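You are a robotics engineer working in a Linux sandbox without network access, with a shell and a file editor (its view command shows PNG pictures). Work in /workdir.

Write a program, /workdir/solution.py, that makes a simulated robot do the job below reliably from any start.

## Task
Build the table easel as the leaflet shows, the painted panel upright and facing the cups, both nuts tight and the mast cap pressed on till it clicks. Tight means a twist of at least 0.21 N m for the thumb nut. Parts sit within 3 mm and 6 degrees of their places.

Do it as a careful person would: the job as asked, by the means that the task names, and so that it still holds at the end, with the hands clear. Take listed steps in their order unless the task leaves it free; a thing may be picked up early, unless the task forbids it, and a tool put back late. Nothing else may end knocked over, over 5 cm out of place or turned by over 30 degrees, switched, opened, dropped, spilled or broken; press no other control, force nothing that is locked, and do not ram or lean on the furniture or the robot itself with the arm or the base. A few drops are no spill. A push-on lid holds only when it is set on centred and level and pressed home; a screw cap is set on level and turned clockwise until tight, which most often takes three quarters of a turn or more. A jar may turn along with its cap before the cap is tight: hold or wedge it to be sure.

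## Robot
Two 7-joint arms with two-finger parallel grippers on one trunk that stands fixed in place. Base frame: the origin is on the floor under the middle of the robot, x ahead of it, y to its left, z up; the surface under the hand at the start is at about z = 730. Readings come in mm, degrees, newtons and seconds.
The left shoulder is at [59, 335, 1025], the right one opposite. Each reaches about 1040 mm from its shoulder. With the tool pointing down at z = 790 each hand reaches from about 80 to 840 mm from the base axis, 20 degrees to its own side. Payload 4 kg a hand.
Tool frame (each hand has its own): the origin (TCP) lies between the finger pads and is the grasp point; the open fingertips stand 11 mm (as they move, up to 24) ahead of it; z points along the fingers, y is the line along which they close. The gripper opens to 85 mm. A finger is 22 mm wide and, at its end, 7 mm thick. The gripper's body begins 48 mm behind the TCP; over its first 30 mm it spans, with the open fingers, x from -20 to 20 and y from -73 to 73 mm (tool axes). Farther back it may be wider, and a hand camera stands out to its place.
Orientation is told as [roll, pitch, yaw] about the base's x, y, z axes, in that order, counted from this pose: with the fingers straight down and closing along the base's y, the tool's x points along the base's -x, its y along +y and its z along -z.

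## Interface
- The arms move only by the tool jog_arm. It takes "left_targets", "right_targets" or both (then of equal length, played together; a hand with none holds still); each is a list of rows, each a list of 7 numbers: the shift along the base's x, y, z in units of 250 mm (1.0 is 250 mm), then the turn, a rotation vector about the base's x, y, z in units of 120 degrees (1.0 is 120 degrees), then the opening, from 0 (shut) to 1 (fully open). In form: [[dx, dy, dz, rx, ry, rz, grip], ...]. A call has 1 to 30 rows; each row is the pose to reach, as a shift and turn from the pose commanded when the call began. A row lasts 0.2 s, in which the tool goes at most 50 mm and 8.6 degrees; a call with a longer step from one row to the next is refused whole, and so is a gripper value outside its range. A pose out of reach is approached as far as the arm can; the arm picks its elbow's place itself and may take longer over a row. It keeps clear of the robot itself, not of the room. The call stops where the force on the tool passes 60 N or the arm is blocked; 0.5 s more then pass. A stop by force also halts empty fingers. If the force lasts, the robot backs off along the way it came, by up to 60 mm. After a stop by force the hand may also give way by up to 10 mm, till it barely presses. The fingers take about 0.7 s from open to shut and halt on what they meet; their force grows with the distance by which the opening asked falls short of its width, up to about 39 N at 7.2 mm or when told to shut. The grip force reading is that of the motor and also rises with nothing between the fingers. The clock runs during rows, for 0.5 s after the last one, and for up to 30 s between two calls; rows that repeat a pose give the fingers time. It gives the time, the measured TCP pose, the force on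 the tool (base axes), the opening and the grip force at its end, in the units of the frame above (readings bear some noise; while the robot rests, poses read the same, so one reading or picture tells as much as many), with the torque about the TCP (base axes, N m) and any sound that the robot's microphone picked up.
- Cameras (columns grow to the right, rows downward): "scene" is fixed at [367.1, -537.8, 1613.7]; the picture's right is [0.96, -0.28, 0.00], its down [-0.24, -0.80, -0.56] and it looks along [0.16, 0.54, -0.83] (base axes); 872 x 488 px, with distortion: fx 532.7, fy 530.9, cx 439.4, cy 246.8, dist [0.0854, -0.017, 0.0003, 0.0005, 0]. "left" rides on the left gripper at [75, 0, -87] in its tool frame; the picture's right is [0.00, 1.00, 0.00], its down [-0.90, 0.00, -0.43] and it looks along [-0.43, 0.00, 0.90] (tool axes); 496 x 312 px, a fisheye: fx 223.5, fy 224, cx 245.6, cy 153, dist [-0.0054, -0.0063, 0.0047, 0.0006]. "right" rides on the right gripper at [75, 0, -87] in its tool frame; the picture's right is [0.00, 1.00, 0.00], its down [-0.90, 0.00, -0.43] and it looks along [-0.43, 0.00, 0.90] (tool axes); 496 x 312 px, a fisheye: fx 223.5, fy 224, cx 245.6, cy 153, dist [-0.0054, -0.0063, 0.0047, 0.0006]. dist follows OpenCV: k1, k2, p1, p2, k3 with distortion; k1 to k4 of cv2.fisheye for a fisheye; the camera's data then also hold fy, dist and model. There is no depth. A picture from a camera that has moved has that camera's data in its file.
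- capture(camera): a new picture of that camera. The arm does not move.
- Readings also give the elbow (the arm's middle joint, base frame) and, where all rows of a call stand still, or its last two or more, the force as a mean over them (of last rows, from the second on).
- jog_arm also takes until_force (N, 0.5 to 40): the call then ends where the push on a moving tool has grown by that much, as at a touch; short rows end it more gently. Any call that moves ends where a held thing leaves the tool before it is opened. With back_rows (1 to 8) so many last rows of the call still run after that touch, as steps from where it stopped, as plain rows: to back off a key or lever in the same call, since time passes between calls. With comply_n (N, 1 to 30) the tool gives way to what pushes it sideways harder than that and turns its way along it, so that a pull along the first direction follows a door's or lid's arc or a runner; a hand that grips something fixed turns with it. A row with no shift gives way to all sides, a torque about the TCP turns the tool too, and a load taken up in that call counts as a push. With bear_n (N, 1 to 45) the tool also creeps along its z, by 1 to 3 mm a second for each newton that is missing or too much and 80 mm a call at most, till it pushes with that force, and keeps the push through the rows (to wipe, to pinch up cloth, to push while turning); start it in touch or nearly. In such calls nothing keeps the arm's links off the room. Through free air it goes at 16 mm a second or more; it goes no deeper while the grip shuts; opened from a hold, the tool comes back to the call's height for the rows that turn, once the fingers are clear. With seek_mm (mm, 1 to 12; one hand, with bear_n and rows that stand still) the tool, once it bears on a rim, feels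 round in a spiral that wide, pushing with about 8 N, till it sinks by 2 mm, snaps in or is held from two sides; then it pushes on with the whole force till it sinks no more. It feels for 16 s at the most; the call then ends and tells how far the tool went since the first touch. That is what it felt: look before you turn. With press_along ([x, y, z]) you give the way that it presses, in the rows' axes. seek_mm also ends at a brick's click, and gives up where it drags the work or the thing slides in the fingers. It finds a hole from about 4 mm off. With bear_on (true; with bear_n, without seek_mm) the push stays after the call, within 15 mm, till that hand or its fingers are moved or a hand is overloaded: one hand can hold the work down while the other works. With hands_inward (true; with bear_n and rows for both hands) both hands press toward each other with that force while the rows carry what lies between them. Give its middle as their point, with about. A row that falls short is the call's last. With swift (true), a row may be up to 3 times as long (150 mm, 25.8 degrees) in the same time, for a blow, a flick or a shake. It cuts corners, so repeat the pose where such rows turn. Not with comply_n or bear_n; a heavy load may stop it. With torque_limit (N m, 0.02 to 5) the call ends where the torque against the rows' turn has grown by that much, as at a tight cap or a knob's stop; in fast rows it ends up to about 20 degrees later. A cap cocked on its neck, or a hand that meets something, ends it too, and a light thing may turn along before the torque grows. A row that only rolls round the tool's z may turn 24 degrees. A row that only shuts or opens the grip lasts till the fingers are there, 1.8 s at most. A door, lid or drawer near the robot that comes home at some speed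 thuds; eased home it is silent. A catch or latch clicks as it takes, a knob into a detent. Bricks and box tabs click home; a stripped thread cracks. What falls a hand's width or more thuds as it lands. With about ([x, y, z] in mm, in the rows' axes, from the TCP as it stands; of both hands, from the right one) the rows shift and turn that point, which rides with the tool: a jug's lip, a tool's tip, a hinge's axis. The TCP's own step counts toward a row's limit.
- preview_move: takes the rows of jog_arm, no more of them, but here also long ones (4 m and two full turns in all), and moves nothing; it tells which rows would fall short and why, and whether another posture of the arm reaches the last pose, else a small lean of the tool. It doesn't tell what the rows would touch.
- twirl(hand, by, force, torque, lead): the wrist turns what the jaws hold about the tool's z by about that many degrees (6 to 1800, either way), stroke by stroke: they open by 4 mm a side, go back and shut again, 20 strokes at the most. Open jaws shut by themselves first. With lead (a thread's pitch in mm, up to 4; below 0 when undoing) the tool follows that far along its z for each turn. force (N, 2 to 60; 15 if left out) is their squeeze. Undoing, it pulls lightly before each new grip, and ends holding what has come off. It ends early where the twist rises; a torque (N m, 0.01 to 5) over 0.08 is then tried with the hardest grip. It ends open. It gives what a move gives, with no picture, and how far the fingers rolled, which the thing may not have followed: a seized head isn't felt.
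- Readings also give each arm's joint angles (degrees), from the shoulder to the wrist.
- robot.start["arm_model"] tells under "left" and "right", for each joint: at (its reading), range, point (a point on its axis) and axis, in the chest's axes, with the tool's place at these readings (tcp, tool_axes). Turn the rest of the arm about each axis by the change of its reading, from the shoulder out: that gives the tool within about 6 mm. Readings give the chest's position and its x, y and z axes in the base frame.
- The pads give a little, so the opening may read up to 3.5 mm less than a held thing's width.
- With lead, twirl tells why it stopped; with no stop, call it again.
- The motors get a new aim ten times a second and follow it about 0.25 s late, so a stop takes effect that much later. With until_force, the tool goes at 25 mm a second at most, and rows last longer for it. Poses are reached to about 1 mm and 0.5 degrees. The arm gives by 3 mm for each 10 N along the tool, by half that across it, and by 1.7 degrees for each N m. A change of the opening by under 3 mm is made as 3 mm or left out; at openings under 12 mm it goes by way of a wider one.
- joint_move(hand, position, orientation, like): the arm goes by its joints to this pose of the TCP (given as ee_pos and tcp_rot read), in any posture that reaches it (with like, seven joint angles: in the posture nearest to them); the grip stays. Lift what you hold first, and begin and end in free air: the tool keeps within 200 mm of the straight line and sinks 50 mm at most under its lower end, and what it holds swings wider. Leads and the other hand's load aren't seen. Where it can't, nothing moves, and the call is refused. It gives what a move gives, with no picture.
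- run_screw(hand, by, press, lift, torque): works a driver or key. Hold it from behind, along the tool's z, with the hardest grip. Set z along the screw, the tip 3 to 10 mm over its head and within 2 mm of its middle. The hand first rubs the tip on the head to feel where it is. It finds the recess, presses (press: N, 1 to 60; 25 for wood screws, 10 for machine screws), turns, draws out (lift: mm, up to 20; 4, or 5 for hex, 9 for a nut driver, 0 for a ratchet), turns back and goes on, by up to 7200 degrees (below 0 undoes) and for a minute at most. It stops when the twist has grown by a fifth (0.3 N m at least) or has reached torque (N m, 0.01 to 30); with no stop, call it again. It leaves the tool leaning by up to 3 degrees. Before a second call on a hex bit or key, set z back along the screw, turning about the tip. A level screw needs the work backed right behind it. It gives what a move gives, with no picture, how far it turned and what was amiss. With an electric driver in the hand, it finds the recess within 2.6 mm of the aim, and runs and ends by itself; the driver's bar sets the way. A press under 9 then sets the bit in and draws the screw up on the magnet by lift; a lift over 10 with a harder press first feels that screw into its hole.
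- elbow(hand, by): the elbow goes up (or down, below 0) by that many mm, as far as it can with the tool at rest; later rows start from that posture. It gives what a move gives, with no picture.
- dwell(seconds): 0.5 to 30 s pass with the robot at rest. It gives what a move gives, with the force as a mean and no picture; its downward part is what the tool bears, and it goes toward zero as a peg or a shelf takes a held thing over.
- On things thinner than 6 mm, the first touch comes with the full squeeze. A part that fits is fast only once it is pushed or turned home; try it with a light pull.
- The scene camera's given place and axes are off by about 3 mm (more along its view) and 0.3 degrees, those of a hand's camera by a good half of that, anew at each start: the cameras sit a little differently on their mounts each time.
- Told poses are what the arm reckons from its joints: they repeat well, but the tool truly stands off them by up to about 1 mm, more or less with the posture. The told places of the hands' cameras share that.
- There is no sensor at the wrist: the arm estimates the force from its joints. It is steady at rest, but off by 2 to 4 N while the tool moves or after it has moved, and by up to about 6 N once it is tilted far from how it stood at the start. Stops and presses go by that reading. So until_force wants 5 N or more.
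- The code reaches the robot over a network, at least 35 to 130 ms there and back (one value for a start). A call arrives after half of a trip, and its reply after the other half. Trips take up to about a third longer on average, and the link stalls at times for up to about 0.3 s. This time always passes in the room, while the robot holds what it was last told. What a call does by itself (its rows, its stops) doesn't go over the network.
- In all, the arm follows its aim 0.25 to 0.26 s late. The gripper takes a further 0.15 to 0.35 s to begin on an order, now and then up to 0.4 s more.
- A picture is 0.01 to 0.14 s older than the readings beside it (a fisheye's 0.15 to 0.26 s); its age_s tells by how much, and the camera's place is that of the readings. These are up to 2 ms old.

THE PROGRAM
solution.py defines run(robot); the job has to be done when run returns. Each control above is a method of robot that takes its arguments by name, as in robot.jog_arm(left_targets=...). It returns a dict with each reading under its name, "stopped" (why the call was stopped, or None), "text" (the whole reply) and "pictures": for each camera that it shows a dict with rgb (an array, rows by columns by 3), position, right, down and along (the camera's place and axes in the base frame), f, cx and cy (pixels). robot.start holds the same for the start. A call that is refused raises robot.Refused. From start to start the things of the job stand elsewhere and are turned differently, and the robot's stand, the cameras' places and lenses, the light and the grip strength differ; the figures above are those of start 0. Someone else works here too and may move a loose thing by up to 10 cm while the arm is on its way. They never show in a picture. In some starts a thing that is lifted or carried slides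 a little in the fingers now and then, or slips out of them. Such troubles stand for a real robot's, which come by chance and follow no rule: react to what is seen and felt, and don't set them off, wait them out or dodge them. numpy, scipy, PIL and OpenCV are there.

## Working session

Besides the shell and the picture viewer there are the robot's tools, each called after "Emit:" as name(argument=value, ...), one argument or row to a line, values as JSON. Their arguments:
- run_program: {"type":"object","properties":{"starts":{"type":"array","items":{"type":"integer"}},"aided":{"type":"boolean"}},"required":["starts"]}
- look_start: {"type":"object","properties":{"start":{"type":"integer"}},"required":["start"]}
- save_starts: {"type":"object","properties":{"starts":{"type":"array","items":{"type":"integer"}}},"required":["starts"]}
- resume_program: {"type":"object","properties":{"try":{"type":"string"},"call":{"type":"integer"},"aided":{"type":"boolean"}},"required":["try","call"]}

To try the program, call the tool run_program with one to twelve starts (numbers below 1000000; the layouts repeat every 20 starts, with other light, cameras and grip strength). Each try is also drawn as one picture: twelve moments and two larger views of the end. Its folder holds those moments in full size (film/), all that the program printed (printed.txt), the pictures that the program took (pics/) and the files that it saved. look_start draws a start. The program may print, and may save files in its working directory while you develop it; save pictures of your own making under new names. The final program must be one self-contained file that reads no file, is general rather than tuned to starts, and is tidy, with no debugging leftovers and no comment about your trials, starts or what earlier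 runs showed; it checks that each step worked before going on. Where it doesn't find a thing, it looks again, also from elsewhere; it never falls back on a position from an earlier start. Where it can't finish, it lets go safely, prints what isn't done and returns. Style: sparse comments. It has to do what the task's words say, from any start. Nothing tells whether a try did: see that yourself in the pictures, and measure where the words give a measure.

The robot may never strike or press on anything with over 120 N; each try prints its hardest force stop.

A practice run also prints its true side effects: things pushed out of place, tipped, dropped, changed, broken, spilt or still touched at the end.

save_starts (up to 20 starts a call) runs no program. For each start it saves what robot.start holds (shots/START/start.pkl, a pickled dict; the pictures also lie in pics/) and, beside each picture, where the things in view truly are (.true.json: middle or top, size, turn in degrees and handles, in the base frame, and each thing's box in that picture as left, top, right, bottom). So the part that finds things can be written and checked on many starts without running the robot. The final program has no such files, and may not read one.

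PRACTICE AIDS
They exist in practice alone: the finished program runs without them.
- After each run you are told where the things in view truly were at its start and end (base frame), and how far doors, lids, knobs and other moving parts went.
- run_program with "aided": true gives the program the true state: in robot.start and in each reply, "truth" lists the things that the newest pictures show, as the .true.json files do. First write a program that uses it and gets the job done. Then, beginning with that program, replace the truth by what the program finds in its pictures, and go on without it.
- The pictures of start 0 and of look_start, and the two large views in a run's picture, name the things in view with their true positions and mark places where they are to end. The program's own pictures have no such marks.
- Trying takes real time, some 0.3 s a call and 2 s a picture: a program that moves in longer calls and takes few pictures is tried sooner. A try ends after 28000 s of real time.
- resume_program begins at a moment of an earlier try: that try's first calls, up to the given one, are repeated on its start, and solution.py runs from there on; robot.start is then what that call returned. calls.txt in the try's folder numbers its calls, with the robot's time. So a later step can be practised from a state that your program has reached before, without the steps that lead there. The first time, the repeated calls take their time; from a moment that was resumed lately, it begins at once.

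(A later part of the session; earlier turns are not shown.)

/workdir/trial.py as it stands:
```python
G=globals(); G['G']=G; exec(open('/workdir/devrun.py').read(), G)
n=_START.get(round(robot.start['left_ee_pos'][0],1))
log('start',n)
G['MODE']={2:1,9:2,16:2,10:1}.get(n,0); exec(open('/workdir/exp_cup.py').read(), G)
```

```bash
cd /workdir && sed -n 420,1001p src/i_job.py
```

```text
    def insert(self, arm, step):
        """Brings the held part into its place. Where it catches, it is drawn back and tried a little to the side."""
        kind, site = step[0], self.approach(arm, step)
        for attempt, aside in enumerate(SEARCH[:5] if kind in (*CORNERS, 'peg') else SEARCH):
            aside = swing(Z, site.way) @ aside * (1.7 if kind in ('rail', 'washer') else 1)
            if kind == 'peg':
                self.bring(arm, site.before(3, 2 * aside))
                if all(self.probe(arm, site, depth, 2 * aside) for depth in (11, site.depth(site.handed) + 1)):
                    return
            elif kind == 'cup':
                self.bring(arm, site.before(4, aside + site.aside))
                path = [site.before(-depth, aside + shift) @ inv(arm.hold) for depth, shift in ((2, site.aside), (2, site.past), (4.5, site.past))]
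                self.jog({arm: chain([arm.aim, *path], 1.5, 1.5)}, True, until_force=8)
                log('   cup', bool(self.reply['stopped']), 'left %.1f' % site.short(arm.thing), arm.force)  # dev
                if site.short(arm.thing) < 1.5 or self.slide_home(arm, site, aside):
                    return
            elif kind in CORNERS:
                if self.angle_in(arm, step, aside) and self.slide_home(arm, self.site(*step), 0.):
                    return
            else:
                bias = site.entry[:3, 0] * -1.2 * (kind == 'panel')
                self.bring(arm, site.before(3, aside + bias))
                stopped = self.feel(arm, site.before(-3.5, aside + bias) @ inv(arm.hold), 7, 1.5)
                caught = stopped or site.depth(arm.thing.T) < 1.9
                log('   caught %.1f' % site.depth(arm.thing.T), arm.force) if caught else None  # dev
                if (not caught or site.short(arm.thing) < 5.5) and self.slide_home(arm, site, aside):
                    return
            self.draw_out(arm, site)
            if kind == 'panel':
                self.retreat(arm, step)
                site = self.approach(arm, step)
            elif attempt % 3 == 1 or kind in (*CORNERS, 'peg', 'upright'):
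                site = self.sight(arm, step, [], kind == 'upright')
        raise Misfit

    def slide_home(self, arm, site, aside):
        """Pushes a part on to its seat. Tells whether it is in far enough to be let go."""
        thing, length = arm.thing, site.depth(site.handed)
        for force in (7, 10, 11, 12):
            start = site.depth(thing.T)
            depths = np.r_[np.arange(start + 4, length - 2, 5), length - .5, length + 1]
            self.jog({arm: [site.before(-d, aside) @ inv(arm.hold) for d in depths]}, True, until_force=force)
            off = thing.T[:3, 3] - site.final[:3, 3] + site.way * site.short(thing)  # dev
            log('   home', bool(self.reply['stopped']), 'left %.1f' % site.short(thing), 'off', off.round(1), arm.force, arm.moment)  # dev
            if site.short(thing) < (5.5 if thing.kind == 'cap' else 2.5):
                return True
            if site.depth(thing.T) < 5 or force > 7 and site.depth(thing.T) < start + 3.5:
                break
            # The force reading is unsteady, so a stop is tried again.
            self.jog({arm: [shifted(arm.aim, -site.way * 1.5)]}, True)
        # A part that only binds in the fingers sinks home by itself.
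        return site.depth(thing.T) > (6.5 if thing.kind == 'panel' else min(6, .4 * length))

    def draw_out(self, arm, site):
        depth = max(site.depth(arm.thing.T), 0)
        clear = shifted(site.before(-2 * depth), -site.way * (2 * depth + 2))
        self.jog({arm: chain([arm.aim, clear @ inv(arm.hold), site.before(4) @ inv(arm.hold)], 5, 4)}, True)

    def retreat(self, arm, step):
        """Draws the held part back the way it came."""
        site = self.site(*step)
        for T in site.track[-3::-1]:
            if site.depth(T) < site.depth(arm.thing.T):
                self.feel(arm, T @ inv(arm.hold), 15, 5)

    def yielded(self, site, view, most):
        """How far a peg's hole has given way, by a picture."""
        guide = site.guides[0] if site.guides[0].kind == 'rail' else self.base
        others = [t for t in self.things if t is not guide]
        fits = [Thing(guide.kind, shifted(guide.T, site.way * d)) for d in np.arange(-1, most + 2, 2)]
        for fit in fits:
            refine(fit, [view], others, (5, 3, 2, 1.5), doubt((1.5, 1.5, .4), (.5, 1.5, 1.), self.base.T[:3, :3], site.entry[:3, 3] - guide.middle))
        best = max(fits, key=lambda fit: np.dot(support(fit, [view], others), (1, -.3)))
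        return site.way @ ((best.T @ inv(guide.T) @ site.entry)[:3, 3] - site.entry[:3, 3])

    def probe(self, arm, site, depth, aside):
        """Pushes a peg so far into its hole. The loose easel yields before much is felt, so a picture has to tell if it went."""
        for force in (6, 8, 9):
            before = arm.force  # dev
            stopped = self.feel(arm, site.before(-depth, aside) @ inv(arm.hold), force, 2)
            view = self.look(arm)
            given = self.yielded(site, view, min(depth, 14))
            self.note('probe', [view], [arm.thing, *site.guides], stopped, 'depth %.1f/%.1f yield %.1f' % (site.depth(arm.thing.T), depth, given), arm.force - before)  # dev
            if site.depth(arm.thing.T) - given > depth - (7 if site.guides[0].kind == 'rail' else 4):
                return True
            if not stopped or given > 2:
                break
        return False

    def peck(self, arm, site, tilted):
        """Sets the tilted ledge down at other and other places along it, till both posts drop into its holes. Gives that shift."""
        top, centre, shift = site.depth(arm.thing.T), 0., site.aside
        for second in (False, True):
            for y in PECKS[second:]:
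                depth, start, shift = site.depth(arm.thing.T) - 2.7, shift, site.aside + site.entry[:3, 1] * (centre + y - 2.5)
                self.jog({arm: [tilted(depth, start)] * 2 + [tilted(depth, shift)]}, True)
                self.feel(arm, tilted(top + 8, shift), 7, 1.5)
                top, sunk = min(top, site.depth(arm.thing.T)), site.depth(arm.thing.T) - top
                log('   peck %.1f %.1f sunk %.1f' % (centre + y, (arm.thing.T[:3, 3] - site.entry[:3, 3]) @ site.entry[:3, 1], sunk), arm.force, arm.moment)  # dev
                if sunk > 3.8:
                    return shift
                # One post is in and now leans along with the ledge.
                if sunk > 1.5 and not second:
                    centre += y
                    break

    def angle_in(self, arm, step, aside):
        """Dips a corner past the rim, draws it against the walls and straightens the part. Tells whether it is in."""
        site, thing = self.site(*step), arm.thing

        def tool(depth, shift):
            return site.before(-depth, aside + shift) @ inv(arm.hold)

        def tilted(depth, shift):
            return shifted(tool(0, shift), site.way * depth)

        def creep(*poses, **options):
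            return self.jog({arm: chain([arm.aim, *poses], 1.5, 2)}, True, **options)

        self.move(arm, tool(-4, site.aside))
        self.move(arm, tool(-2, site.aside))
        self.feel(arm, tilted(6, site.aside), 7 if thing.kind == 'ledge' else 5, .7)
        log('   landed', bool(self.reply['stopped']), '%.1f' % site.depth(thing.T), '%.1f' % site.depth(arm.aim @ arm.hold), arm.force, arm.moment)  # dev
        shift = self.peck(arm, site, tilted) if thing.kind == 'ledge' else site.aside
        if shift is None:
            return False
        past = site.past + site.entry[:3, 1] * (site.entry[:3, 1] @ shift) * (thing.kind == 'ledge')
        arm.hold = inv(arm.at) @ shifted(thing.T, site.way * (DIPS[thing.kind] - site.depth(thing.T)))
        depth = DIPS[thing.kind] * .62
        creep(tilted(depth, shift), tilted(depth, past))
        log('   drawn %.1f' % site.depth(thing.T), arm.force, arm.moment)  # dev
        if thing.kind == 'ledge':
            creep(*[tool(d, past - site.past * k) for d, k in ((5, 0), (6, 0), (9, .3), (12, .7))], until_force=9)
        else:
            creep(shifted(tool(3.5, past), site.way * (depth - 3)), tool(7, past / 2), until_force=7)
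        view = self.look(arm)
        self.follow_load(arm, view, .5 if thing.kind == 'ledge' else 3.)
        ends = [site.depth(shifted(thing.T, thing.T[:3, 1] * s * POST * (thing.kind == 'ledge'))) for s in SIDES]
        self.note('angled', [view], [thing], bool(self.reply['stopped']), np.array(ends), arm.force, arm.moment)  # dev
        if min(ends) > (7 if thing.kind == 'ledge' else 4):
            self.follow_easel([view])
            return True

    def examined(self, thing):
        doubtful = thing.fallen or thing.kind in ('nut', 'cap', 'cup') or not levelled(thing, self.things)
        if doubtful and not thing.checked and thing.kind != 'panel':
            self.inspect(thing, 1 if thing.T[2, 2] > .98 and not thing.fallen else 2)
        thing.checked = True
        return thing

    def persist(self, action, choose):
        """Repeats an action till it tells that it is done, and finds the chosen part again if it goes astray."""
        for _ in range(8):
            thing = choose()
            try:
                self.unwind()
                if action(self.examined(thing)):
                    return
            except Astray:
                for arm in self.arms:
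                    if arm.thing:
                        thing.fallen = True
                        self.escape(arm)
                self.recover(thing)
            except (Blocked, Reversed):
                log('blocked')  # dev
                self.leave()
        raise Failed(f'the {thing.kind} could not be put in place')

    def spare(self, action, *arguments):
        """Carries out a finishing touch, whose failure does not end the job."""
        try:
            self.unwind()
            action(*arguments)
        except Blocked as reason:
            self.faults.append(str(reason))
            self.leave()

    def fit(self, step):
        def choose():
            if step in self.fitted:
                return self.fitted[step]
            if not self.loose(step[0]):
                missing = Thing(step[0], self.mat.T)
                missing.fallen = True
                self.recover(missing)
            final = self.site(*step).final
            return min(self.loose(step[0]), key=lambda t: norm(t.middle - final[:3, 3]) - 100 * (t.T[:3, 2] @ final[:3, 2]))

        def attempt(thing):
            if step in self.fitted:
                return True
            if thing.kind == 'ledge':
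                self.check_pegs()
            track = self.site(*step).track
            way = plan(self.arms, self.room(None, thing), thing, track)
            if not way:
                for arm in self.arms:
                    self.park(arm, np.abs(arm.q - arm.home).max() > .15)
                way = plan(self.arms, self.room(None, thing), thing, track, 120 if thing.kind == 'panel' else 40)
            if not way and thing.kind == 'washer':
                way = plan(self.arms, self.room(None, thing), thing, track, options=pinches(thing))
            if not way:
                self.restage(thing, track)
                return False
            log('plan', step, describe(way, thing.T, track[-1]))  # dev
            self.take(thing, way)
            self.heard = ''
            try:
                self.insert(way.arm, step)
            except Misfit:
                log('misfit')  # dev
                self.retreat(way.arm, step)
                self.put_back(way.arm)
                self.inspect(thing, 1)
                self.review()
                return False
            self.finish(way.arm, step)
            return step in self.fitted

        self.persist(attempt, choose)
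        if step[0] == 'nut':
            self.persist(lambda nut: self.tighten(nut, self.fitted['upright', step[1]]), choose)
        if step[0] == 'cap' and 'snap' not in self.heard:
            self.persist(self.press, choose)

    def check_pegs(self):
        """Makes sure that the pegs which are to bear the ledge have stayed in."""
        pegs = [self.fitted['peg', side] for side in SIDES]
        view = self.vantage((pegs[0].middle + pegs[1].middle) / 2, 220, side=unit(Z - X) / 2)
        if view and self.follow_easel([view], pegs):
            self.note('pegs', [view], pegs)  # dev
            for side in SIDES:
                if not self.vouch(('peg', side), view):
                    self.fit(('peg', side))

    def finish(self, arm, step):
        thing, kind = arm.thing, step[0]
        if kind == 'nut':
            self.turn(arm, thing, 90)
        if kind == 'cap' and 'snap' not in self.heard:
            self.feel(arm, shifted(arm.aim, -Z * 7), 10, 1.5)
            log('   pushed', self.site(*step).short(thing), arm.force)  # dev
        try:
            self.let_go(arm, self.site(*step))
        finally:
            thing.T = shifted(self.site(*step).final, -Z * 3 * (kind == 'washer'))
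            self.fitted[step] = thing
        view = self.look(arm)
        was = thing.T  # dev
        self.follow_easel([view], [thing])
        self.note('done', [view], [thing], offset(thing.T, was, thing.shape.middle).round(1))  # dev
        if self.vouch(step, view) and kind == 'cup':
            self.check_cup(step, [view])

    def check_cup(self, step, views):
        """A cup that stands on its head, or has stuck aslant on the rim, counts as loose again."""
        cup = self.fitted[step]
        if openness(cup, views) < .9:
            views += filter(None, [self.vantage(cup.middle, 170, side=unit(Z - X * .5))])
        log('   open %.2f' % openness(cup, views))  # dev
        if openness(cup, views) < 0 or step not in self.redone and gap(cup.T, self.site(*step).final)[0] > 2.2:
            log('   redo', gap(cup.T, self.site(*step).final))  # dev
            self.redone.add(step)
            del self.fitted[step]
            self.inspect(cup, 2)

    def vouch(self, step, view):
        """Whether a fitted part is in its place. If it is not, it is looked for and counts as loose again."""
        thing = self.fitted[step]
        if not self.present(thing, view):
            # A part that turns up nowhere else is merely hard to see.
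            with contextlib.suppress(Lost):
                due, thing.fallen = thing.T, True
                self.recover(thing)
                if norm(thing.middle - place(due, thing.shape.middle)) < 4:
                    thing.T = due
                else:
                    del self.fitted[step]
        return step in self.fitted

    def present(self, thing, view):
        """Whether a picture, or one of two more from elsewhere, shows a fitted part in its place."""
        views = [view]
        while merit(thing, views[-1:], self.things) < .25:
            view = len(views) < 3 and self.vantage(thing.middle, 120 + thing.shape.radius, views)
< truncated lines 287-298 >
....way * back)
        self.move(arm, shifted(touch, -site.way * 6))
        self.jaws(arm, 3)
        self.push(arm, shifted(touch, site.way * (site.way @ (site.final[:3, 3] - peg.T[:3, 3]) + beyond)), 8, 2)
        log('   shoved', back, bool(self.reply['stopped']), gap(touch, arm.at), arm.force)  # dev
        self.move(arm, shifted(arm.aim, -site.way * 10))

    def reseat(self, side):
        """A front peg works loose while the rest is built. A corner of the shut fingers pushes it back from under the ledge."""
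        peg, corners = self.fitted['peg', side], np.array(list(itertools.product((-11, 11), (-8.5, 8.5), [tip(3)])))

        def tool(R):
            site = self.site('peg', side)
            ahead = corners @ R.T @ site.way
            corner = corners[ahead > ahead.max() - 1].mean(0)
            return pose(place(site.final, -Z * 13.4) - Z * 4.5 - R @ corner, R), site.way

        room, options = self.room(None, peg), []
        for arm, pitch, yaw in itertools.product(self.arms, (20, 27, 34), range(-60, 61, 15)):
            R = self.base.T[:3, :3] @ rot(Z * yaw) @ rot(Y * (pitch - 90)) @ rot(Z * 180) @ DOWN
            options.append((strain(arm, tool(R)[0]) + abs(yaw) / 15 + 4 * (peg.middle[1] * arm.side < -60), arm, R))
        for cost, arm, R in sorted(options, key=lambda option: option[0]):
            touch, way = tool(R)
            ready = shifted(touch, -way * 14)
            if cost < np.inf and room.admits(hand_balls(3), chain([backed(ready), ready, shifted(touch, way * 2)], 5), 1.5):
                self.use(arm)
                self.jaws(arm, 3)
                if self.travel(arm, backed(ready), [ready, shifted(touch, way * 8)]):
                    break
        else:
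            log('   no reseat')  # dev
            return
        view = self.look(arm)
        if self.follow_easel([view], [self.fitted['upright', side]]):
            touch, way = tool(R)
            ready = shifted(touch, -way * 14)
            self.move(arm, ready)
            self.push(arm, shifted(touch, way * 2), 8, 2)
            log('   reseat', arm.name, R[:, 2].round(2), bool(self.reply['stopped']), offset(arm.at, touch, np.zeros(3))[:3], arm.force)  # dev
            self.feel(arm, ready, 15)
            self.jog({arm: between(arm.aim, withdrawn(arm, arm.aim))})
            self.note('reseated', [view, self.look(arm)], [peg])  # dev

    def overhead(self, point, lean, yaws):
        """The arms, the nearer first, with tool axes that lean so far toward the shoulder over a point."""
        for arm in sorted(self.arms, key=lambda a: norm(a.shoulder - point)):
            inward = unit((arm.shoulder - point) * [1, 1, 0])
            axes = [rot(cross(Z, inward) * lean) @ swing(-X, inward) @ rot(Z * yaw) @ DOWN for yaw in yaws]
            if arm.stretch(pose(point + Z * 20, axes[0])) < REACH:
                yield from ((arm, R) for R in axes)

    def press(self, cap):
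        """Presses the cap home with the fingertips."""
        top = place(cap.T, Z * sum(cap.shape.dome))
        for arm, R in itertools.chain(*(self.overhead(top + Z * 15, lean, (0, 180)) for lean in range(0, 36, 7))):
            tool = pose(top - R[:, 2] * tip(3), R)
            self.use(arm)
            if self.travel(arm, shifted(tool, Z * 30), [tool]):
                break
        else:
            raise Failed('the cap is out of reach')
        self.jaws(arm, 3)
        for force in (15, 28, 40):
            self.move(arm, shifted(tool, Z * 10))
            self.feel(arm, shifted(tool, -Z * 20), force, 2.5)
            log('   pressed', arm.at[2, 3] - tool[2, 3], arm.force)  # dev
            if 'snap' in self.heard:
                break
        self.move(arm, arm.within_reach(shifted(tool, Z * 40)))
        self.note('pressed', [self.look(arm)], [cap])  # dev
        if 'snap' not in self.heard:
            self.faults.append('the cap has not clicked')
        return True

    def true_up(self, panel):
        """Checks how the panel stands under the clamp, and corrects it."""
        for tries_left in (2, 1, 0):
            view = self.face(panel)
            if view:
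                self.follow_lean(panel, [view], self.things)
            final = self.site('panel', 0).final
            miss = panel.middle - place(final, panel.shape.middle)
            self.note('faced', [view] * bool(view), [panel, self.fitted['ledge', 0]], miss)  # dev
            if norm(miss[:2] * [1, 1.3]) < 2.5 or not tries_left or not self.nudge(panel, final[:3, 1] @ miss):
                break
        if norm(miss[:2]) > 3:
            self.faults.append('the panel stands askew')

    def nudge(self, panel, aside):
        """Pinches the clamped panel, which stands so far aside, and leads it to its place. Tells whether it could."""
        final, room = self.site('panel', 0).final, self.room(None, panel)
        options = [(strain(arm, final @ grip.T) + grip.cost, arm, grip) for arm in self.arms for grip in grips('panel')]
        for cost, arm, grip in sorted(options, key=lambda option: option[0]):
            tool = final @ grip.T
            if cost < np.inf and room.admits(hand_balls(22), [backed(tool, d) for d in range(0, 60, 10)], 4):
                self.use(arm)
                arm.grip = 22
                if self.travel(arm, backed(tool), [tool]):
                    break
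        else:
            return False
        self.follow_easel([self.look(arm)])
        final = self.site('panel', 0).final
        tool = shifted(final, final[:3, 1] * aside) @ grip.T
        self.move(arm, backed(tool, 22))
        if not self.push(arm, tool) or gap(arm.at, tool)[0] < 2.5:
            self.jaws(arm, 0)
            # Held quite plumb, it would tip the mast back.
            final = turned(final, final[:3, 1] * -1)
            self.move(arm, final @ grip.T, touching=True)
            log('   nudged', arm.name, arm.opening, arm.force, arm.moment)  # dev
            self.jaws(arm, 22)
            panel.T = final
        self.jog({arm: between(arm.aim, withdrawn(arm, arm.aim))})
        return True

    # ------------------------------------------------------------ the nuts

    def stroke(self, arm, q, tool, nut, degrees):
        """The poses of a turn about the nut's axis, as far as the arm can follow them, and the last posture."""
        upright = angle(tool[:3, 2], -Z) < 1
        axis, about = (-tool[:3, 2], tool[:3, 3]) if upright else (Z, nut.middle)
        n = int(np.ceil(abs(degrees) / (23 if upright else 8)))
        poses = [shifted(turned(tool, axis * a, about), Z * PITCH * a / 360) for a in np.arange(1, n + 1) * -degrees / n]
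        room, balls = self.room(arm, nut), hand_balls(38)
        postures = arm.follow(q, list(itertools.takewhile(lambda T: arm.stretch(T) < REACH - 2 and room.admits(balls, [T]), poses)))
        postures = list(itertools.takewhile(lambda p: arm.slack(p) > min(7, arm.slack(q) - .5), postures))
        return poses[:len(postures)], postures[-1] if postures else q

    def turn(self, arm, nut, degrees, torque=.3):
        """Turns the held nut clockwise. Tells how far it went and whether it stopped at the torque."""
        poses = self.stroke(arm, arm.q, arm.aim, nut, degrees)[0]
        if not poses:
            return 0., False
        steps = [arm.aim] + poses
        before = arm.moment  # dev
        stopped = self.jog({arm: poses}, True, torque_limit=torque)
        k = min(range(len(steps)), key=lambda i: gap(steps[i], arm.at)[1])
        went = k * gap(*steps[:2])[1]
        log('   turn %.0f of %.0f' % (went, len(poses) * gap(*steps[:2])[1]), bool(stopped), before, arm.moment, arm.force, arm.at[:3, 3], arm.opening)  # dev
        return went, bool(stopped)

    def wrench(self, nut):
        """The arm, its first pose and the length of the longest strokes with which it can turn a nut."""
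        for lean, sweep in ((0, 300), (0, 200), (7, 160), (7, 120), (14, 120), (14, 90), (21, 90), (21, 60), (28, 60)):
            for arm, R in self.overhead(nut.middle, lean, (0, 180) if lean else range(0, 360, 20)):
                tool = turned(pose(place(nut.T, Z * 8.5) - R[:, 2] * (tip(27) - 4), R), Z * sweep / 2, nut.middle)
                q = arm.route(arm.q, arm.aim, backed(tool, 25), hand_balls(38), self.room(arm, nut), [tool])[1]
                if q is not None and len(self.stroke(arm, q, tool, nut, sweep)[0]) * (8 if lean else 23) >= sweep:
                    log('   wrench', arm.name, lean, sweep)  # dev
                    return arm, tool, sweep
        raise Failed('a nut is out of reach')

    def tighten(self, nut, post):
        """Runs a nut down stroke by stroke, and goes on till the hardest grip turns it no farther."""
        self.use(min(self.arms, key=lambda a: norm(a.shoulder - nut.middle)))
        arm, first, sweep = self.wrench(nut)
        self.use(arm)
        arm.grip, total, stops = 38, 0., 0
        self.reach(arm, backed(first, 25))
        self.push(arm, first)
        for _ in range(70):
            self.jaws(arm, 0)
            went, stopped = self.turn(arm, nut, sweep)
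            total, stops = total + went, stops + 1 if stopped and went < 100 else 0
            sink = min(PITCH * went / 360, nut.T[2, 3] - post.T[2, 3] - SEAT)
            nut.T, first = shifted(nut.T, -Z * sink), shifted(first, -Z * sink)
            self.jaws(arm, 38)
            back = self.stroke(arm, arm.q, arm.aim, nut, -went)[0]
            self.jog({arm: [shifted(T, Z * (first[2, 3] - T[2, 3])) for T in back] + [first]})
            if total > RUN or stops > 1 and total > RUN / 2:
                break
        nut.T = shifted(nut.T, Z * (post.T[2, 3] + SEAT - nut.T[2, 3]))
        if not self.snug(arm, nut, sweep):
            self.faults.append('a nut was not felt to be tight')
        self.jog({arm: between(arm.aim, withdrawn(arm, arm.aim))})
        self.note('tight', [self.look(arm)], [nut], total)  # dev
        return True

    def snug(self, arm, nut, sweep):
        """Gives a nut its last twist. Tells whether that was felt."""
        if angle(arm.aim[:3, 2], -Z) < 1:
            self.jog({arm: self.stroke(arm, arm.q, arm.aim, nut, sweep / 2)[0] or [arm.aim]})
            for _ in range(4):
                reply = self.robot.twirl(hand=arm.name, by=120, force=60, torque=TWIST)
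                self.read(reply)
                arm.aim = arm.at
                log('   twirl', [l for l in reply['text'].split('\n') if l.startswith(('fingers', 'strokes', 'stopped'))])  # dev
                if 'twist' in (reply['stopped'] or ''):
                    self.jaws(arm, 38)
                    return True
            self.jaws(arm, 38)
            return False
        first, felt = arm.aim, 0
        for _ in range(8):
            self.jaws(arm, 0)
            went, stopped = self.turn(arm, nut, min(sweep, 64), TWIST)
            self.jaws(arm, 38)
            self.jog({arm: self.stroke(arm, arm.q, arm.aim, nut, -went)[0] + [first]})
            felt += stopped
            if felt > 2:
                return True
        return False

    def draw_near(self):
        """Draws a base that stands at the end of the arms' reach a little closer, by its two recesses."""
        base, way = self.base, -self.base.T[:3, 0]
        if all(min(arm.stretch(pose(place(base.T, [0, s * POST, 200]), DOWN)) for arm in self.arms) < REACH for s in SIDES):
            return
        room, hull = Room([t for t in self.things if t not in (self.mat, base)]), place(base.T, base.shape.hull + Z * 9)
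        shift = max(itertools.takewhile(lambda d: not d or not room.touches(hull + way * d, np.full(len(hull), 8.)), range(0, 41, 5)))
        hook = pose((-80, 0, tip(65) - 5), DOWN)
        arm = min(self.arms, key=lambda a: a.stretch(base.T @ hook))
        self.use(arm)
        arm.grip = 65
        if shift > 10 and self.travel(arm, backed(base.T @ hook), [base.T @ hook]):
            self.follow_easel([self.look(arm)])
            tool = base.T @ hook
            self.move(arm, backed(tool, 15))
            if not self.push(arm, tool):
                self.feel(arm, shifted(tool, way * (shift + 9)), 20)
                base.T = shifted(base.T, way * max(way @ (arm.at[:3, 3] - tool[:3, 3]) - 9, 0))
                self.move(arm, shifted(arm.aim, -way * 5))
            self.move(arm, backed(arm.aim))
            self.review()

    def prepare(self):
        """Fetches the parts that would be hard to reach behind the finished easel."""
        for thing in list(self.things):
            x, y, _ = place(inv(self.base.T), thing.middle)
            if thing.kind in KIT and x > 40 and abs(y) < 190:
                with contextlib.suppress(Failed):
                    self.persist(self.restage, lambda: thing)

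    def build(self):
        self.survey()
        for thing in self.things:
            thing.views = self.views
        self.note('survey', self.views[2:], [])  # dev
        self.views = []
        self.prepare()
        self.draw_near()
        for step in STEPS:
            if step[0] in SKIP or step in SKIP: continue  # dev
            self.fit(step)
            self.views = []
            for side in SIDES if step[0] == 'cap' else ():
                self.spare(self.reseat, side)
        self.spare(self.true_up, self.fitted['panel', 0])
        views = self.review()
        for thing in self.fitted.values():
            if not self.shown([thing], views) and not self.present(thing, views[-1]):
                self.faults.append(f'the {thing.kind} is not seen in its place')
            if thing.kind == 'cup': log('   open %.2f' % openness(thing, views))  # dev

    def leave(self):
        """Puts down what is still held and takes the hands away."""
        for arm in self.arms if self.mat else ():
            for action in (self.put_back, self.escape):
                with contextlib.suppress(Failed, Astray, self.robot.Refused):
                    if arm.thing:
                        action(arm)
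            with contextlib.suppress(Failed, self.robot.Refused):
                self.park(arm)


def describe(way, start, final):  # dev
    def one(T): return '(z%s x%s s%.0f)' % (T[:3, 2].round(1), T[:3, 0].round(1), way.arm.stretch(T))  # dev
    return ' '.join([way.arm.name, 'w%g' % way.grip.width, str(way.grip.spot), 'c%.1f' % way.grip.cost, one(start @ way.taken), one(final @ way.given), str(np.round(way.gapes))])  # dev
# dev
# dev
SKIP = ()  # dev
def run(robot):
    exec(open('/workdir/trial.py').read(), globals(), dict(robot=robot))  # dev
    builder = Builder(robot)
    try:
        builder.build()
    except Exception as reason:
        log('EXC', __import__('traceback').format_exc())  # dev
        left = dict.fromkeys(kind for kind, side in STEPS if (kind, side) not in builder.fitted)
        builder.faults.append(f'{reason}; still to fit: {", ".join(left) or "nothing"}')
    builder.leave()
    log('END', builder.reply['t'], builder.faults)  # dev
    for fault in builder.faults:
        print('Not done:', fault)
```

```bash
cd /workdir && grep -n "def feel" -A32 src/h_rig.py; grep -n "^def update" -A48 src/*.py | cut -d- -f3- | cut -c1-190
```

```text
81:    def feel(self, arm, goal, force=7., step=4.):
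82-        """A straight move that ends at a touch. Tells whether it met something."""
83-        return bool(self.jog({arm: between(arm.aim, goal, step)}, True, until_force=force))
84-
85-    def push(self, arm, goal, force=7., step=4.):
86-        """The same, but the force reading is unsteady, so a stop counts only if it comes again at the same place."""
87-        stopped = self.feel(arm, goal, force, step)
88-        for _ in range(3):
89-            if stopped and gap(arm.at, goal)[0] > .8:
90-                before, stopped = arm.at, self.feel(arm, goal, force + 1, min(step, 2))
91-                if gap(arm.at, before)[0] < 1.5:
92-                    break
93-        return stopped
94-
95-    def jaws(self, arm, width):
96-        arm.grip = width
97-        self.jog({arm: [arm.aim]}, True)
98-
99-    def room(self, arm, *without):
100-        """What an arm has to keep clear of. For no arm in particular, the other one does not count."""
101-        things = [t for t in self.things if t not in without and not (arm and t is arm.thing)]
102-        wall = Solids.of([box(1500, (WALL, WALL + 500), (0, 1500), pose(self.mat.middle))])
103-        return Room(things, [wall] + [a.bulk() for a in self.arms if arm and a is not arm])
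104-
105-    def balls(self, arm):
106-        if arm.thing:
107-            return np.vstack([hand_balls(round(arm.opening)), load_balls(arm.thing, arm.hold)])
108-        return hand_balls(round(max(arm.opening, arm.grip)))
109-
110-    def travel(self, arm, goal, then=()):
111-        """Takes the hand to a pose, around what is in the way, if it can go on from there. Tells whether it went."""
112-        room, balls = self.room(arm), self.balls(arm)
113-        path, q = arm.route(arm.q, arm.aim, goal, balls, room, then)
src/e_find.py:164:def update(thing, views, others, near, far, prior=None, riders=(), jumps=(), credible=lambda T: True):
    """Fits a thing near its expected pose, unless the pictures clearly show that it has moved. Tells whether it has."""
    group, prior = (thing, *riders), thing.T if prior is None else prior
    links, about = [inv(thing.T) @ t.T for t in group], thing.shape.middle

    def settle(T):
        for part, link in zip(group, links):
            part.T = squared(T @ link)

    def fit(start, reaches, trust):
        # A thing that looks a little too small seems to lie farther off, which is no real shift.
        depth = np.r_[.02 * (place(prior, about) - views[-1].T[:3, 3]), 0, 0, 0]
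        lenient = np.linalg.inv(np.linalg.inv(trust) + np.outer(depth, depth))
        settle(start)
        refine(thing, views, others, reaches, lenient, prior, riders)
        shown, due = sum(support(part, views, others) for part in group)
        miss = np.linalg.solve(trust, lenient @ offset(thing.T, prior, about))
        return shown - .3 * due - miss @ far @ miss, due, miss @ near @ miss, nudged(prior, miss, place(prior, about))

    worth, due, surprise, T = fit(thing.T, (4, 3, 2, 1.5), near)
    better, _, _, moved = max((fit(start, (8, 6, 4, 3, 2, 1.5), far) for start in (T, *jumps)), key=lambda f: f[0])
    changed = due > 40 and (better > worth + .08 * due + 6 or surprise > 14 and better > worth - 3) and credible(moved)
    if changed: log('   moved', thing.kind, round(worth), round(better), round(due), round(surprise), offset(moved, prior, thing.shape.middle).round(1))  # dev
    settle(moved if changed else T)
    return changed


def resemblance(kind, old, was, view, T):
    """The share of the edges of a thing in an old picture that a new one shows alike, given its poses in both."""
    points, across, _, _ = Thing(kind, was).outline(old)
    if not len(points):
        return 0.
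    (a, first, _), (b, second, _) = (v.edges(place(P, points), across @ P[:3, :3].T, 2.5) for v, P in ((old, was), (view, T)))
    weight = ramp(first, 3, 8)
    return weight @ (ramp(second, 2, 5) * np.exp(-((a - b) / .7) ** 2)) / (weight.sum() + 3)


def overlap(thing, others):
    """The share of a thing that lies inside others or under the table."""
    points = place(thing.T, thing.shape.faces[:, 0] - thing.shape.faces[:, 1] * 1.5)
    inside = points[:, 2] < TABLE - 1
    for other in others:
        if other is not thing and norm(other.middle - thing.middle) < other.shape.radius + thing.shape.radius:
            inside |= other.shape.holds(place(inv(other.T), points))
    return inside.mean()


def upended(thing):
    """The pose of a nut or cup that fills the same place the other way round."""
```

```bash
cd /workdir && ls; cat lg.sh; ls runs 2>/dev/null | tail -30
```

```text
__pycache__
all10.sh
all13.sh
anom.sh
base.py
build.sh
chaos.py
dev.py
devrun.py
ed.py
endv.py
ex1.py
ex2.py
ex3.py
exhelp.py
exp_corner.py
exp_cup.py
exp_nut.py
exp_washer.py
kin.py
lg.sh
log.txt
lost.py
mont.py
nv.py
pics
raw.py
rect.py
runs
shots
show.sh
showall.sh
solution.py
src
start0
t1.py
t10.py
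t11.py
t12.py
t13.py
t14.py
t15.py
t2.py
t20.py
t21.py
t22.py
t23.py
t24.py
t25.py
t26.py
t27.py
t28.py
t29.py
t3.py
t30.py
t31.py
t32.py
t33.py
t34.py
t35.py
t4.py
t40.py
t41.py
t42.py
t43.py
t44.py
t45.py
t46.py
t47.py
t48.py
t49.py
t5.py
t50.py
t51.py
t52.py
t53.py
t54.py
t55.py
t6.py
t7.py
t8.py
t9.py
tmp
trial.py
trial_chaos.py
truth.py
unused.py
#!/bin/bash
# lg.sh RUN [from-pattern]: compact log
awk -v p="${2:-==}" 'index($0,p){on=1} on' runs/$1/log.txt | grep -v 'every row is in reach' | cut -c1-${3:-230}
027_start0
027_start1
027_start10
027_start12
027_start13
027_start14
027_start18
027_start3
027_start4
027_start5
027_start8
027_start9
028_start80
028_start81
028_start82
028_start83
028_start84
028_start85
028_start86
028_start87
028_start88
028_start89
028_start90
028_start91
029_start10
029_start16
029_start2
029_start82
029_start89
029_start9
```

```bash
cd /workdir && bash lg.sh 028_start87 "plan ('panel" 150 | head -60; echo; bash lg.sh 028_start84 "plan ('nut', 1" 150 | head -30
```

```text
plan ('panel', 0) right w4 [  0. -36. 138.] c14.6 (z[ 0.   0.5 -0.9] x[ 0.  -0.9 -0.5] s638) (z[-0.   0.5 -0.9] x[ 0.  -0.9 -0.5] s663) [18 18]
   moved panel 17 224 447 1 [-1.5 -0.8 -0.1  0.1 -1.6 -0.2]
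908 take #[98] panel m0.85 [-1.5 -0.8 -0.1  0.1 -1.6 -0.2]
   grip 4.0 4 [-0.21  0.22 -0.03  0.09 -0.11 -0.01] [-0.11  0.22 -0.13]
930 watch #[100] panel m0.76 ledge m0.77 [ 0.7 -1.4 -2.6 -2.5 -0.3 -0.3]
   slip? 0.59 0.55 [ 0.4  6.7  0.4  8.3 -0.2 -0.2]
940 sight #[101] panel m0.82 ledge m0.70 hold [ 0.  -0.6 -0.1  0.2  0.1 -0.1] site [ 0.1 -0.6 -0.2 -0.  -0.  -0.1]
942 sight #[102] panel m0.66 ledge m0.78 hold [ 2.3  1.4 -0.  -0.5  0.6  0.2] site [ 0.5 -0.3 -0.1  0.1 -0.  -0.1]
   miss [ 0.41  0.14  1.19  0.19 -0.31 -0.11]
   caught -3.6 [ 0.4 -1.7  1.5]
   miss [ 0.13 -1.4  -0.49  0.69 -0.31 -0.01]
962 watch #[103] panel m0.77 ledge m0.81 [ 1.   0.1 -1.9 -1.6 -0.3 -0.4]
   slip? 0.60 0.54 [ 0.9  5.9 -0.5  7.8 -0.6 -0.2]
972 sight #[104] panel m0.81 ledge m0.73 hold [-0.1 -1.3 -0.   0.5 -0.  -0.1] site [ 0.5 -0.5  0.   0.   0.  -0. ]
   miss [ 0.98 -0.9  -0.59  0.47 -0.36 -0.27]
   slip? 0.73 0.57 [-0.   1.7 -2.   4.2 -0.1  0.1]
974 sight #[105] panel m0.72 ledge m0.79 hold [ 0.2  0.1 -0.   0.   0.  -0. ] site [-0.  -0.3 -0.  -0.1  0.  -0.1]
   miss [ 0.79 -0.61  0.21  0.82 -0.47 -0.17]
   caught -3.1 [-0.3 -4.2  9.4]
996 watch #[106] panel m0.79 ledge m0.79 [ 0.6 -0.1 -2.5 -1.6 -0.3 -0.2]
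   slip? 0.68 0.59 [ 0.2  6.1  0.   7.5 -0.1 -0.2]
1005 sight #[107] panel m0.83 ledge m0.70 hold [-0.7 -0.1  0.1  0.1 -0.2 -0.1] site [ 1.3 -0.4  0.2 -0.   0.  -0.1]
   slip? 0.67 0.57 [-0.1  8.1  1.8  9.3  0.3 -0.2]
1007 sight #[108] panel m0.74 ledge m0.78 hold [ 0.5  0.8 -0.  -0.3  0.1  0.1] site [-0.  -0.2 -0.  -0.   0.  -0.1]
   home False left 4.0 off [ 0.5  0.9 -0. ] [-1.1 -3.1  7.1] [ 0.45  0.15 -0.15]
   home False left 3.9 off [ 0.7  0.9 -0. ] [-1.2 -3.3  7.1] [ 0.58  0.1  -0.13]
1030 watch #[109] panel m0.75 ledge m0.78 [ 0.8  0.1 -1.4 -1.2 -0.3 -0.4]
   slip? 0.68 0.61 [ 0.6  6.3  0.   7.6 -0.4 -0.2]
1040 sight #[110] panel m0.84 ledge m0.71 hold [-0.4 -0.9  0.   0.3 -0.1 -0.1] site [-0.   0.3 -0.1  0.   0.  -0. ]
   slip? 0.68 0.43 [-0.3  9.2  4.5  8.7  0.5 -0.1]
1042 sight #[111] panel m0.67 ledge m0.73 hold [ 0.3  1.2 -0.1 -0.5  0.1  0.1] site [-0.1 -0.4 -0.1 -0.1 -0.  -0.1]
   home False left 3.7 off [0.2 0.  0. ] [-2.1 -3.6  5.7] [ 0.29  0.15 -0.14]
   home False left 3.6 off [ 0.2  0.4 -0. ] [-2.  -3.5  5.2] [ 0.55  0.07 -0.11]
1065 watch #[112] panel m0.78 ledge m0.79 [ 0.8 -0.5 -2.2 -1.3 -0.4 -0.4]
   slip? 0.64 0.55 [ 0.8  9.6  2.8 10.3 -0.5 -0.3]
1074 sight #[113] panel m0.84 ledge m0.72 hold [-0.5 -1.1  0.1  0.4 -0.2 -0.1] site [0.8 0.5 0.1 0.  0.  0.1]
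   slip? 0.66 0.44 [-0.6  7.1  1.8  8.9  0.7 -0.1]
1076 sight #[114] panel m0.64 ledge m0.80 hold [ 0.3  1.5 -0.  -0.5  0.1  0.2] site [-0.1 -0.3 -0.1 -0.  -0.  -0.1]
   home False left 3.5 off [-0.7  1.4 -0. ] [-0.8 -2.7  5.4] [ 0.37  0.12 -0.14]
   home False left 3.4 off [-0.4  1.4 -0. ] [-1.  -2.4  5.2] [ 0.42  0.12 -0.11]
   moved panel 6 220 364 2 [-3.9 -0.2  0.   0.1 -3.6  0.2]
1089 done #[115] panel m0.83 [-3.2  0.1  0.   0.1 -3.7  0.2]
== ('clamp', 0) t=1089.3 cpu=127 mem=189
1110 inspect #[116, 117] clamp m0.82
plan ('clamp', 0) left w40 [-12.   0.   6.] c7.6 (z[-0.1 -0.2 -1. ] x[-0.6  0.8 -0.1] s658) (z[ 0.3 -0.  -1. ] x[-1.   0.  -0.3] s610) [54 54]
1115 take #[118] clamp m0.90 [ 0.4 -0.   0.   0.   0.3  0. ]
   grip 40.0 40 [ 0.56 -0.31  0.1  -0.16  0.11  0.05] [ 0.56 -0.31  0.1 ]
1132 sight #[120] clamp m0.82 mast m0.72 hold [-0.  -0.1  0.  -0.1  0.2  0.1] site [-0.8 -0.4 -0.1  0.1  0.7  0.7]
1135 sight #[121] clamp m0.83 mast m0.68 hold [-0.  -0.  -0.   0.1 -0.2 -0. ] site [-0.4 -0.6  0.   0.4 -0.4 -0.1]
   landed True 1.1 1.0 [-1.9 -1.4  1.9] [ 0.63 -0.47  0.13]
   drawn 2.0 [-3.5 -1.  -0.4] [ 0.44 -0.65  0.18]
1147 angled #[122] clamp m0.76 False [5.66 5.66] [-2.5 -1.2 -0.3] [ 0.31 -0.42  0.02]
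   home False left 1.0 off [ 0.4 -0.1  0. ] [-2.   0.4  4.2] [ 0.11 -0.35  0.16]
1152 done #[123] clamp m0.65 [ 1.4 -0.2  0.1 -0.   0.2 -0.1]
== ('cap', 0) t=1151.7 cpu=134 mem=189
1166 inspect #[124, 125] cap m0.49
1171 inspect #[124, 125, 126] cap m0.51
plan ('cap', 0) left w21 [0. 0. 7.] c13.5 (z[-0.1  0.6 -0.8] x[-0.2  0.8  0.6] s505) (z[ 0.2 -0.8 -0.5] x[-0.1  0.5 -0.9] s545) [35 35]
1177 take #[127] cap m0.67 [-0.9  1.   0.  -0.  -0.  -0.3]
   grip 22.0 21 [ 0.39 -0.05 -0.1   0.16 -0.11 -0.27] [ 0.39 -0.25  0.  ]

plan ('nut', 1) right w26.7 [ 0.  0. 11.] c14.2 (z[ 0.4  0.1 -0.9] x[-0.9 -0.2 -0.4] s340) (z[ 0.3  0.2 -0.9] x[-0.8 -0.5 -0.4] s524) [41. 41.]
625 take #[73] nut m0.74 [-0.7 -0.5 -0.1  0.  -0.1 -0. ]
   grip 27.9 26.7 [-0.08 -0.1  -0.37  0.17  0.05  0.  ] [-0.08 -0.1  -0.47]
   moved base 9 336 963 8 [-3.2 -1.5  0.  -0.  -0.   1.3]
   moved upright 34 60 154 1 [ 1.2  0.9 -0.  -0.9  0.4  1.1]
636 sight #[75] nut m0.71 upright m0.50 hold [-0.7  0.  -0.4  0.   0.4 -0. ] site [-3.2  1.5 -0.   0.   0.   0. ]
638 sight #[76] nut m0.69 upright m0.51 hold [-0. -0. -0.  0.  0. -0.] site [-0.1 -0.4  0.   0.   0.   0. ]
   caught -0.5 [ 0.6 -0.3  0.5]
   miss [ 1.22  0.41 -0.27  0.21 -0.34  0.04]
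   caught -0.0 [ 1.5 -0.2 -1. ]
   home False left 0.5 off [ 2.4 -0.8  0. ] [1.3 0.  2.4] [-0.27  0.01 -0.01]
   STOP stopped in row 6 (right hand): the torque grew by the amount asked; the commanded pose is now the measured one []
   turn 37 of 90 True [-0.27  0.01 -0.01] [ 0.06 -0.04  0.15] [ 0.6 -1.4  0. ] [503.2  45.5 974.2] 27.9
   moved base 717 736 1789 31 [ 2.2  0.7  0.   0.  -0.  -1.2]
652 done #[77] nut m0.71 [ 3.2 -0.9 -0.1 -0.  -0.  -1.2]
   unwound right [ -60.   28.  -61.   74. -156.  -91.  -57.] [-44.  20. -30.  75.  10.  87. 136.] 12.8s (0.31622776601680197, 0.10000000000019954)
   wrench left 0 300
   turn 300 of 300 False [ 0.47 -0.18  0.06] [0.23 0.13 0.16] [ 0.2 -1.4 -0.1] [511.1  44.9 974.5] 27.5
   turn 257 of 257 False [ 0.63 -0.27  0.11] [ 0.21 -0.28  0.  ] [-1.7 -1.7 -0.2] [511.2  45.1 973.6] 27.5
   turn 257 of 257 False [ 0.16 -0.05  0.07] [-0.03 -0.26 -0.11] [-1.7 -1.3 -1.3] [511.6  45.  972.3] 27.5
   turn 257 of 257 False [0.22 0.01 0.03] [ 0.39  0.05 -0.09] [-0.8 -3.3 -2.4] [511.7  45.2 971.6] 27.9
   turn 257 of 257 False [ 0.38  0.06 -0.04] [ 0.53  0.05 -0.12] [-0.2 -3.2 -0.6] [511.4  45.2 970.6] 27.3
   turn 257 of 257 False [ 0.44 -0.07 -0.06] [ 0.31 -0.31 -0.07] [-1.5 -2.1 -1.9] [511.7  45.  970.2] 27.9
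   turn 257 of 257 False [ 0.39 -0.15 -0.04] [ 0.27  0.2  -0.04] [ 0.1 -1.9  1.6] [511.   44.8 968.9] 27.3
   turn 257 of 257 False [0.52 0.16 0.07] [ 0.68  0.   -0.03] [-0.8 -4.5  0.8] [511.6  44.5 968. ] 27.9
   STOP stopped in row 3 (left hand): the torque grew by the amount asked; the commanded pose is now the measured one []
   turn 43 of 257 True [ 0.42 -0.08 -0.09] [ 0.51  0.06 -0.41] [-0.6 -1.8  0.3] [511.9  45.8 968. ] 27.3
   STOP stopped in row 2 (left hand): the torque grew by the amount asked; the commanded pose is now the measured one []
   turn 21 of 257 True [ 0.52 -0.05 -0.01] [ 0.41  0.24 -0.14] [-0.2 -1.1  0.2] [510.8  44.9 967.2] 27.3
   miss [ 1.16  0.03  0.47 -0.18  0.03  0.02]
```

```bash
cd /workdir && for r in runs/028_* runs/026_* ; do echo -n "$r: "; grep " watch #" $r/log.txt | head -2 | sed 's/.*ledge m[0-9.]*//' | tr '\n' ' '; awk '/plan \(.panel/{on=1} /== \(.clamp/{on=0} on' $r/log.txt | grep -E "caught|home" | awk '{printf "%s %s %s; ", $1,$2,$4}'; echo; done | cut -c1-220; grep -n "def offset" -A8 src/a_geom.py; grep -n "def nudged" -A6 src/a_geom.py
```

```text
runs/028_start80:  [ 1.2  0.5  1.1 -0.3 -0.4 -0.4] home False 0.2; 
runs/028_start81:  [ 0.2 -1.8  0.3 -0.6 -0.4 -0.2] home False -0.3; 
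runs/028_start82:  [ 0.6 -0.   0.6 -0.1 -0.2  0.3] home False 0.2; 
runs/028_start83:  [ 0.8 -1.6 -1.1  0.4 -0.3  0.3] home False 1.0; 
runs/028_start84:  [ 0.4 -0.2 -0.6 -0.4 -0.1 -0.2] home False 0.9; 
runs/028_start85:  [ 0.6 -4.8 -5.3 -4.5 -0.4 -0.2] home False 0.1; 
runs/028_start86:  [-0.3 -2.   0.4 -0.5 -0.2 -0.3] home False -0.0; 
runs/028_start87:  [ 0.7 -1.4 -2.6 -2.5 -0.3 -0.3]  [ 1.   0.1 -1.9 -1.6 -0.3 -0.4] caught -3.6 0.4; caught -3.1 -4.2; home False 4.0; home False 3.9; home False 3.7; home False 3.6; home False 3.5; home False 3.4; 
runs/028_start88:  [ 0.1 -2.  -1.5 -1.6  0.  -0.3] home False 2.2; 
runs/028_start89:  [ 0.7  0.   0.8 -0.1 -0.2 -0.4] home False 0.8; 
runs/028_start90:  [ 0.7 -0.3 -0.1  0.4 -0.3  0.4] home False 0.2; 
runs/028_start91:  [ 0.5  0.4  0.   0.2 -0.1 -0.2] home False 0.7; 
runs/026_start49:  e[-0.7  0.   0.3] t0/1 [ 0.4 -0.8  0.4 -0.1 -0.2 -0.4] home False -0.4; 
runs/026_start62:  e[-0.3 -1.7  0.4] t0/1 [ 1.1 -2.6  0.1  0.2 -0.2  0.2] home False 0.8; 
runs/026_start63:  e[-0.3 -2.4  0.2] t0/1 [ 0.5 -0.5 -0.6  0.1 -0.2  0.3] home False 0.5; 
runs/026_start64:  e[0.6 0.4 0.5] t0/1 [ 0.2 -1.  -0.1 -0.5 -0.2 -0.1] home False -0.2; 
runs/026_start66:  e[0.3 0.  0.5] t0/1 [ 0.4 -0.7 -0.1 -0.3 -0.2 -0.3] home False 1.1; 
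runs/026_start67:  e[0.7 1.6 0.4] t0/1 [ 0.8  0.4  0.5 -0.  -0.2 -0.4] home False 0.2; 
runs/026_start72:  e[-0.4  1.   0.3] t0/1 [ 0.  -0.5 -0.8 -0.3 -0.2 -0.2] home False 1.2; 
runs/026_start73:  e[-0.3 -0.3  0.4] t0/1 [ 0.3 -1.5 -0.  -0.4 -0.3 -0.3] caught -6.8 2.1; home True 7.2; home True 6.5; home True 6.6; home True 6.2; home True 6.3; home True 5.9; 
runs/026_start74:  e[ 1.2 -1.   0.6] t0/1 [ 1.   0.8  0.5 -0.2 -0.3 -0.4] home False 1.2; 
runs/026_start75:  e[0.5 0.1 0.5] t0/1 [ 0.4 -0.9 -0.9 -0.7 -0.4 -0.2] home False 1.4; 
runs/026_start76:  e[0.7 0.3 0.4] t0/1 [ 0.6 -0.3  0.4 -0.1 -0.2 -0.3] home False 0.0; 
runs/026_start78:  e[0.5 0.4 0.5] t0/1 [ 0.8 -1.3  0.9 -0.6 -0.4 -0.2] home False -1.0; 
```

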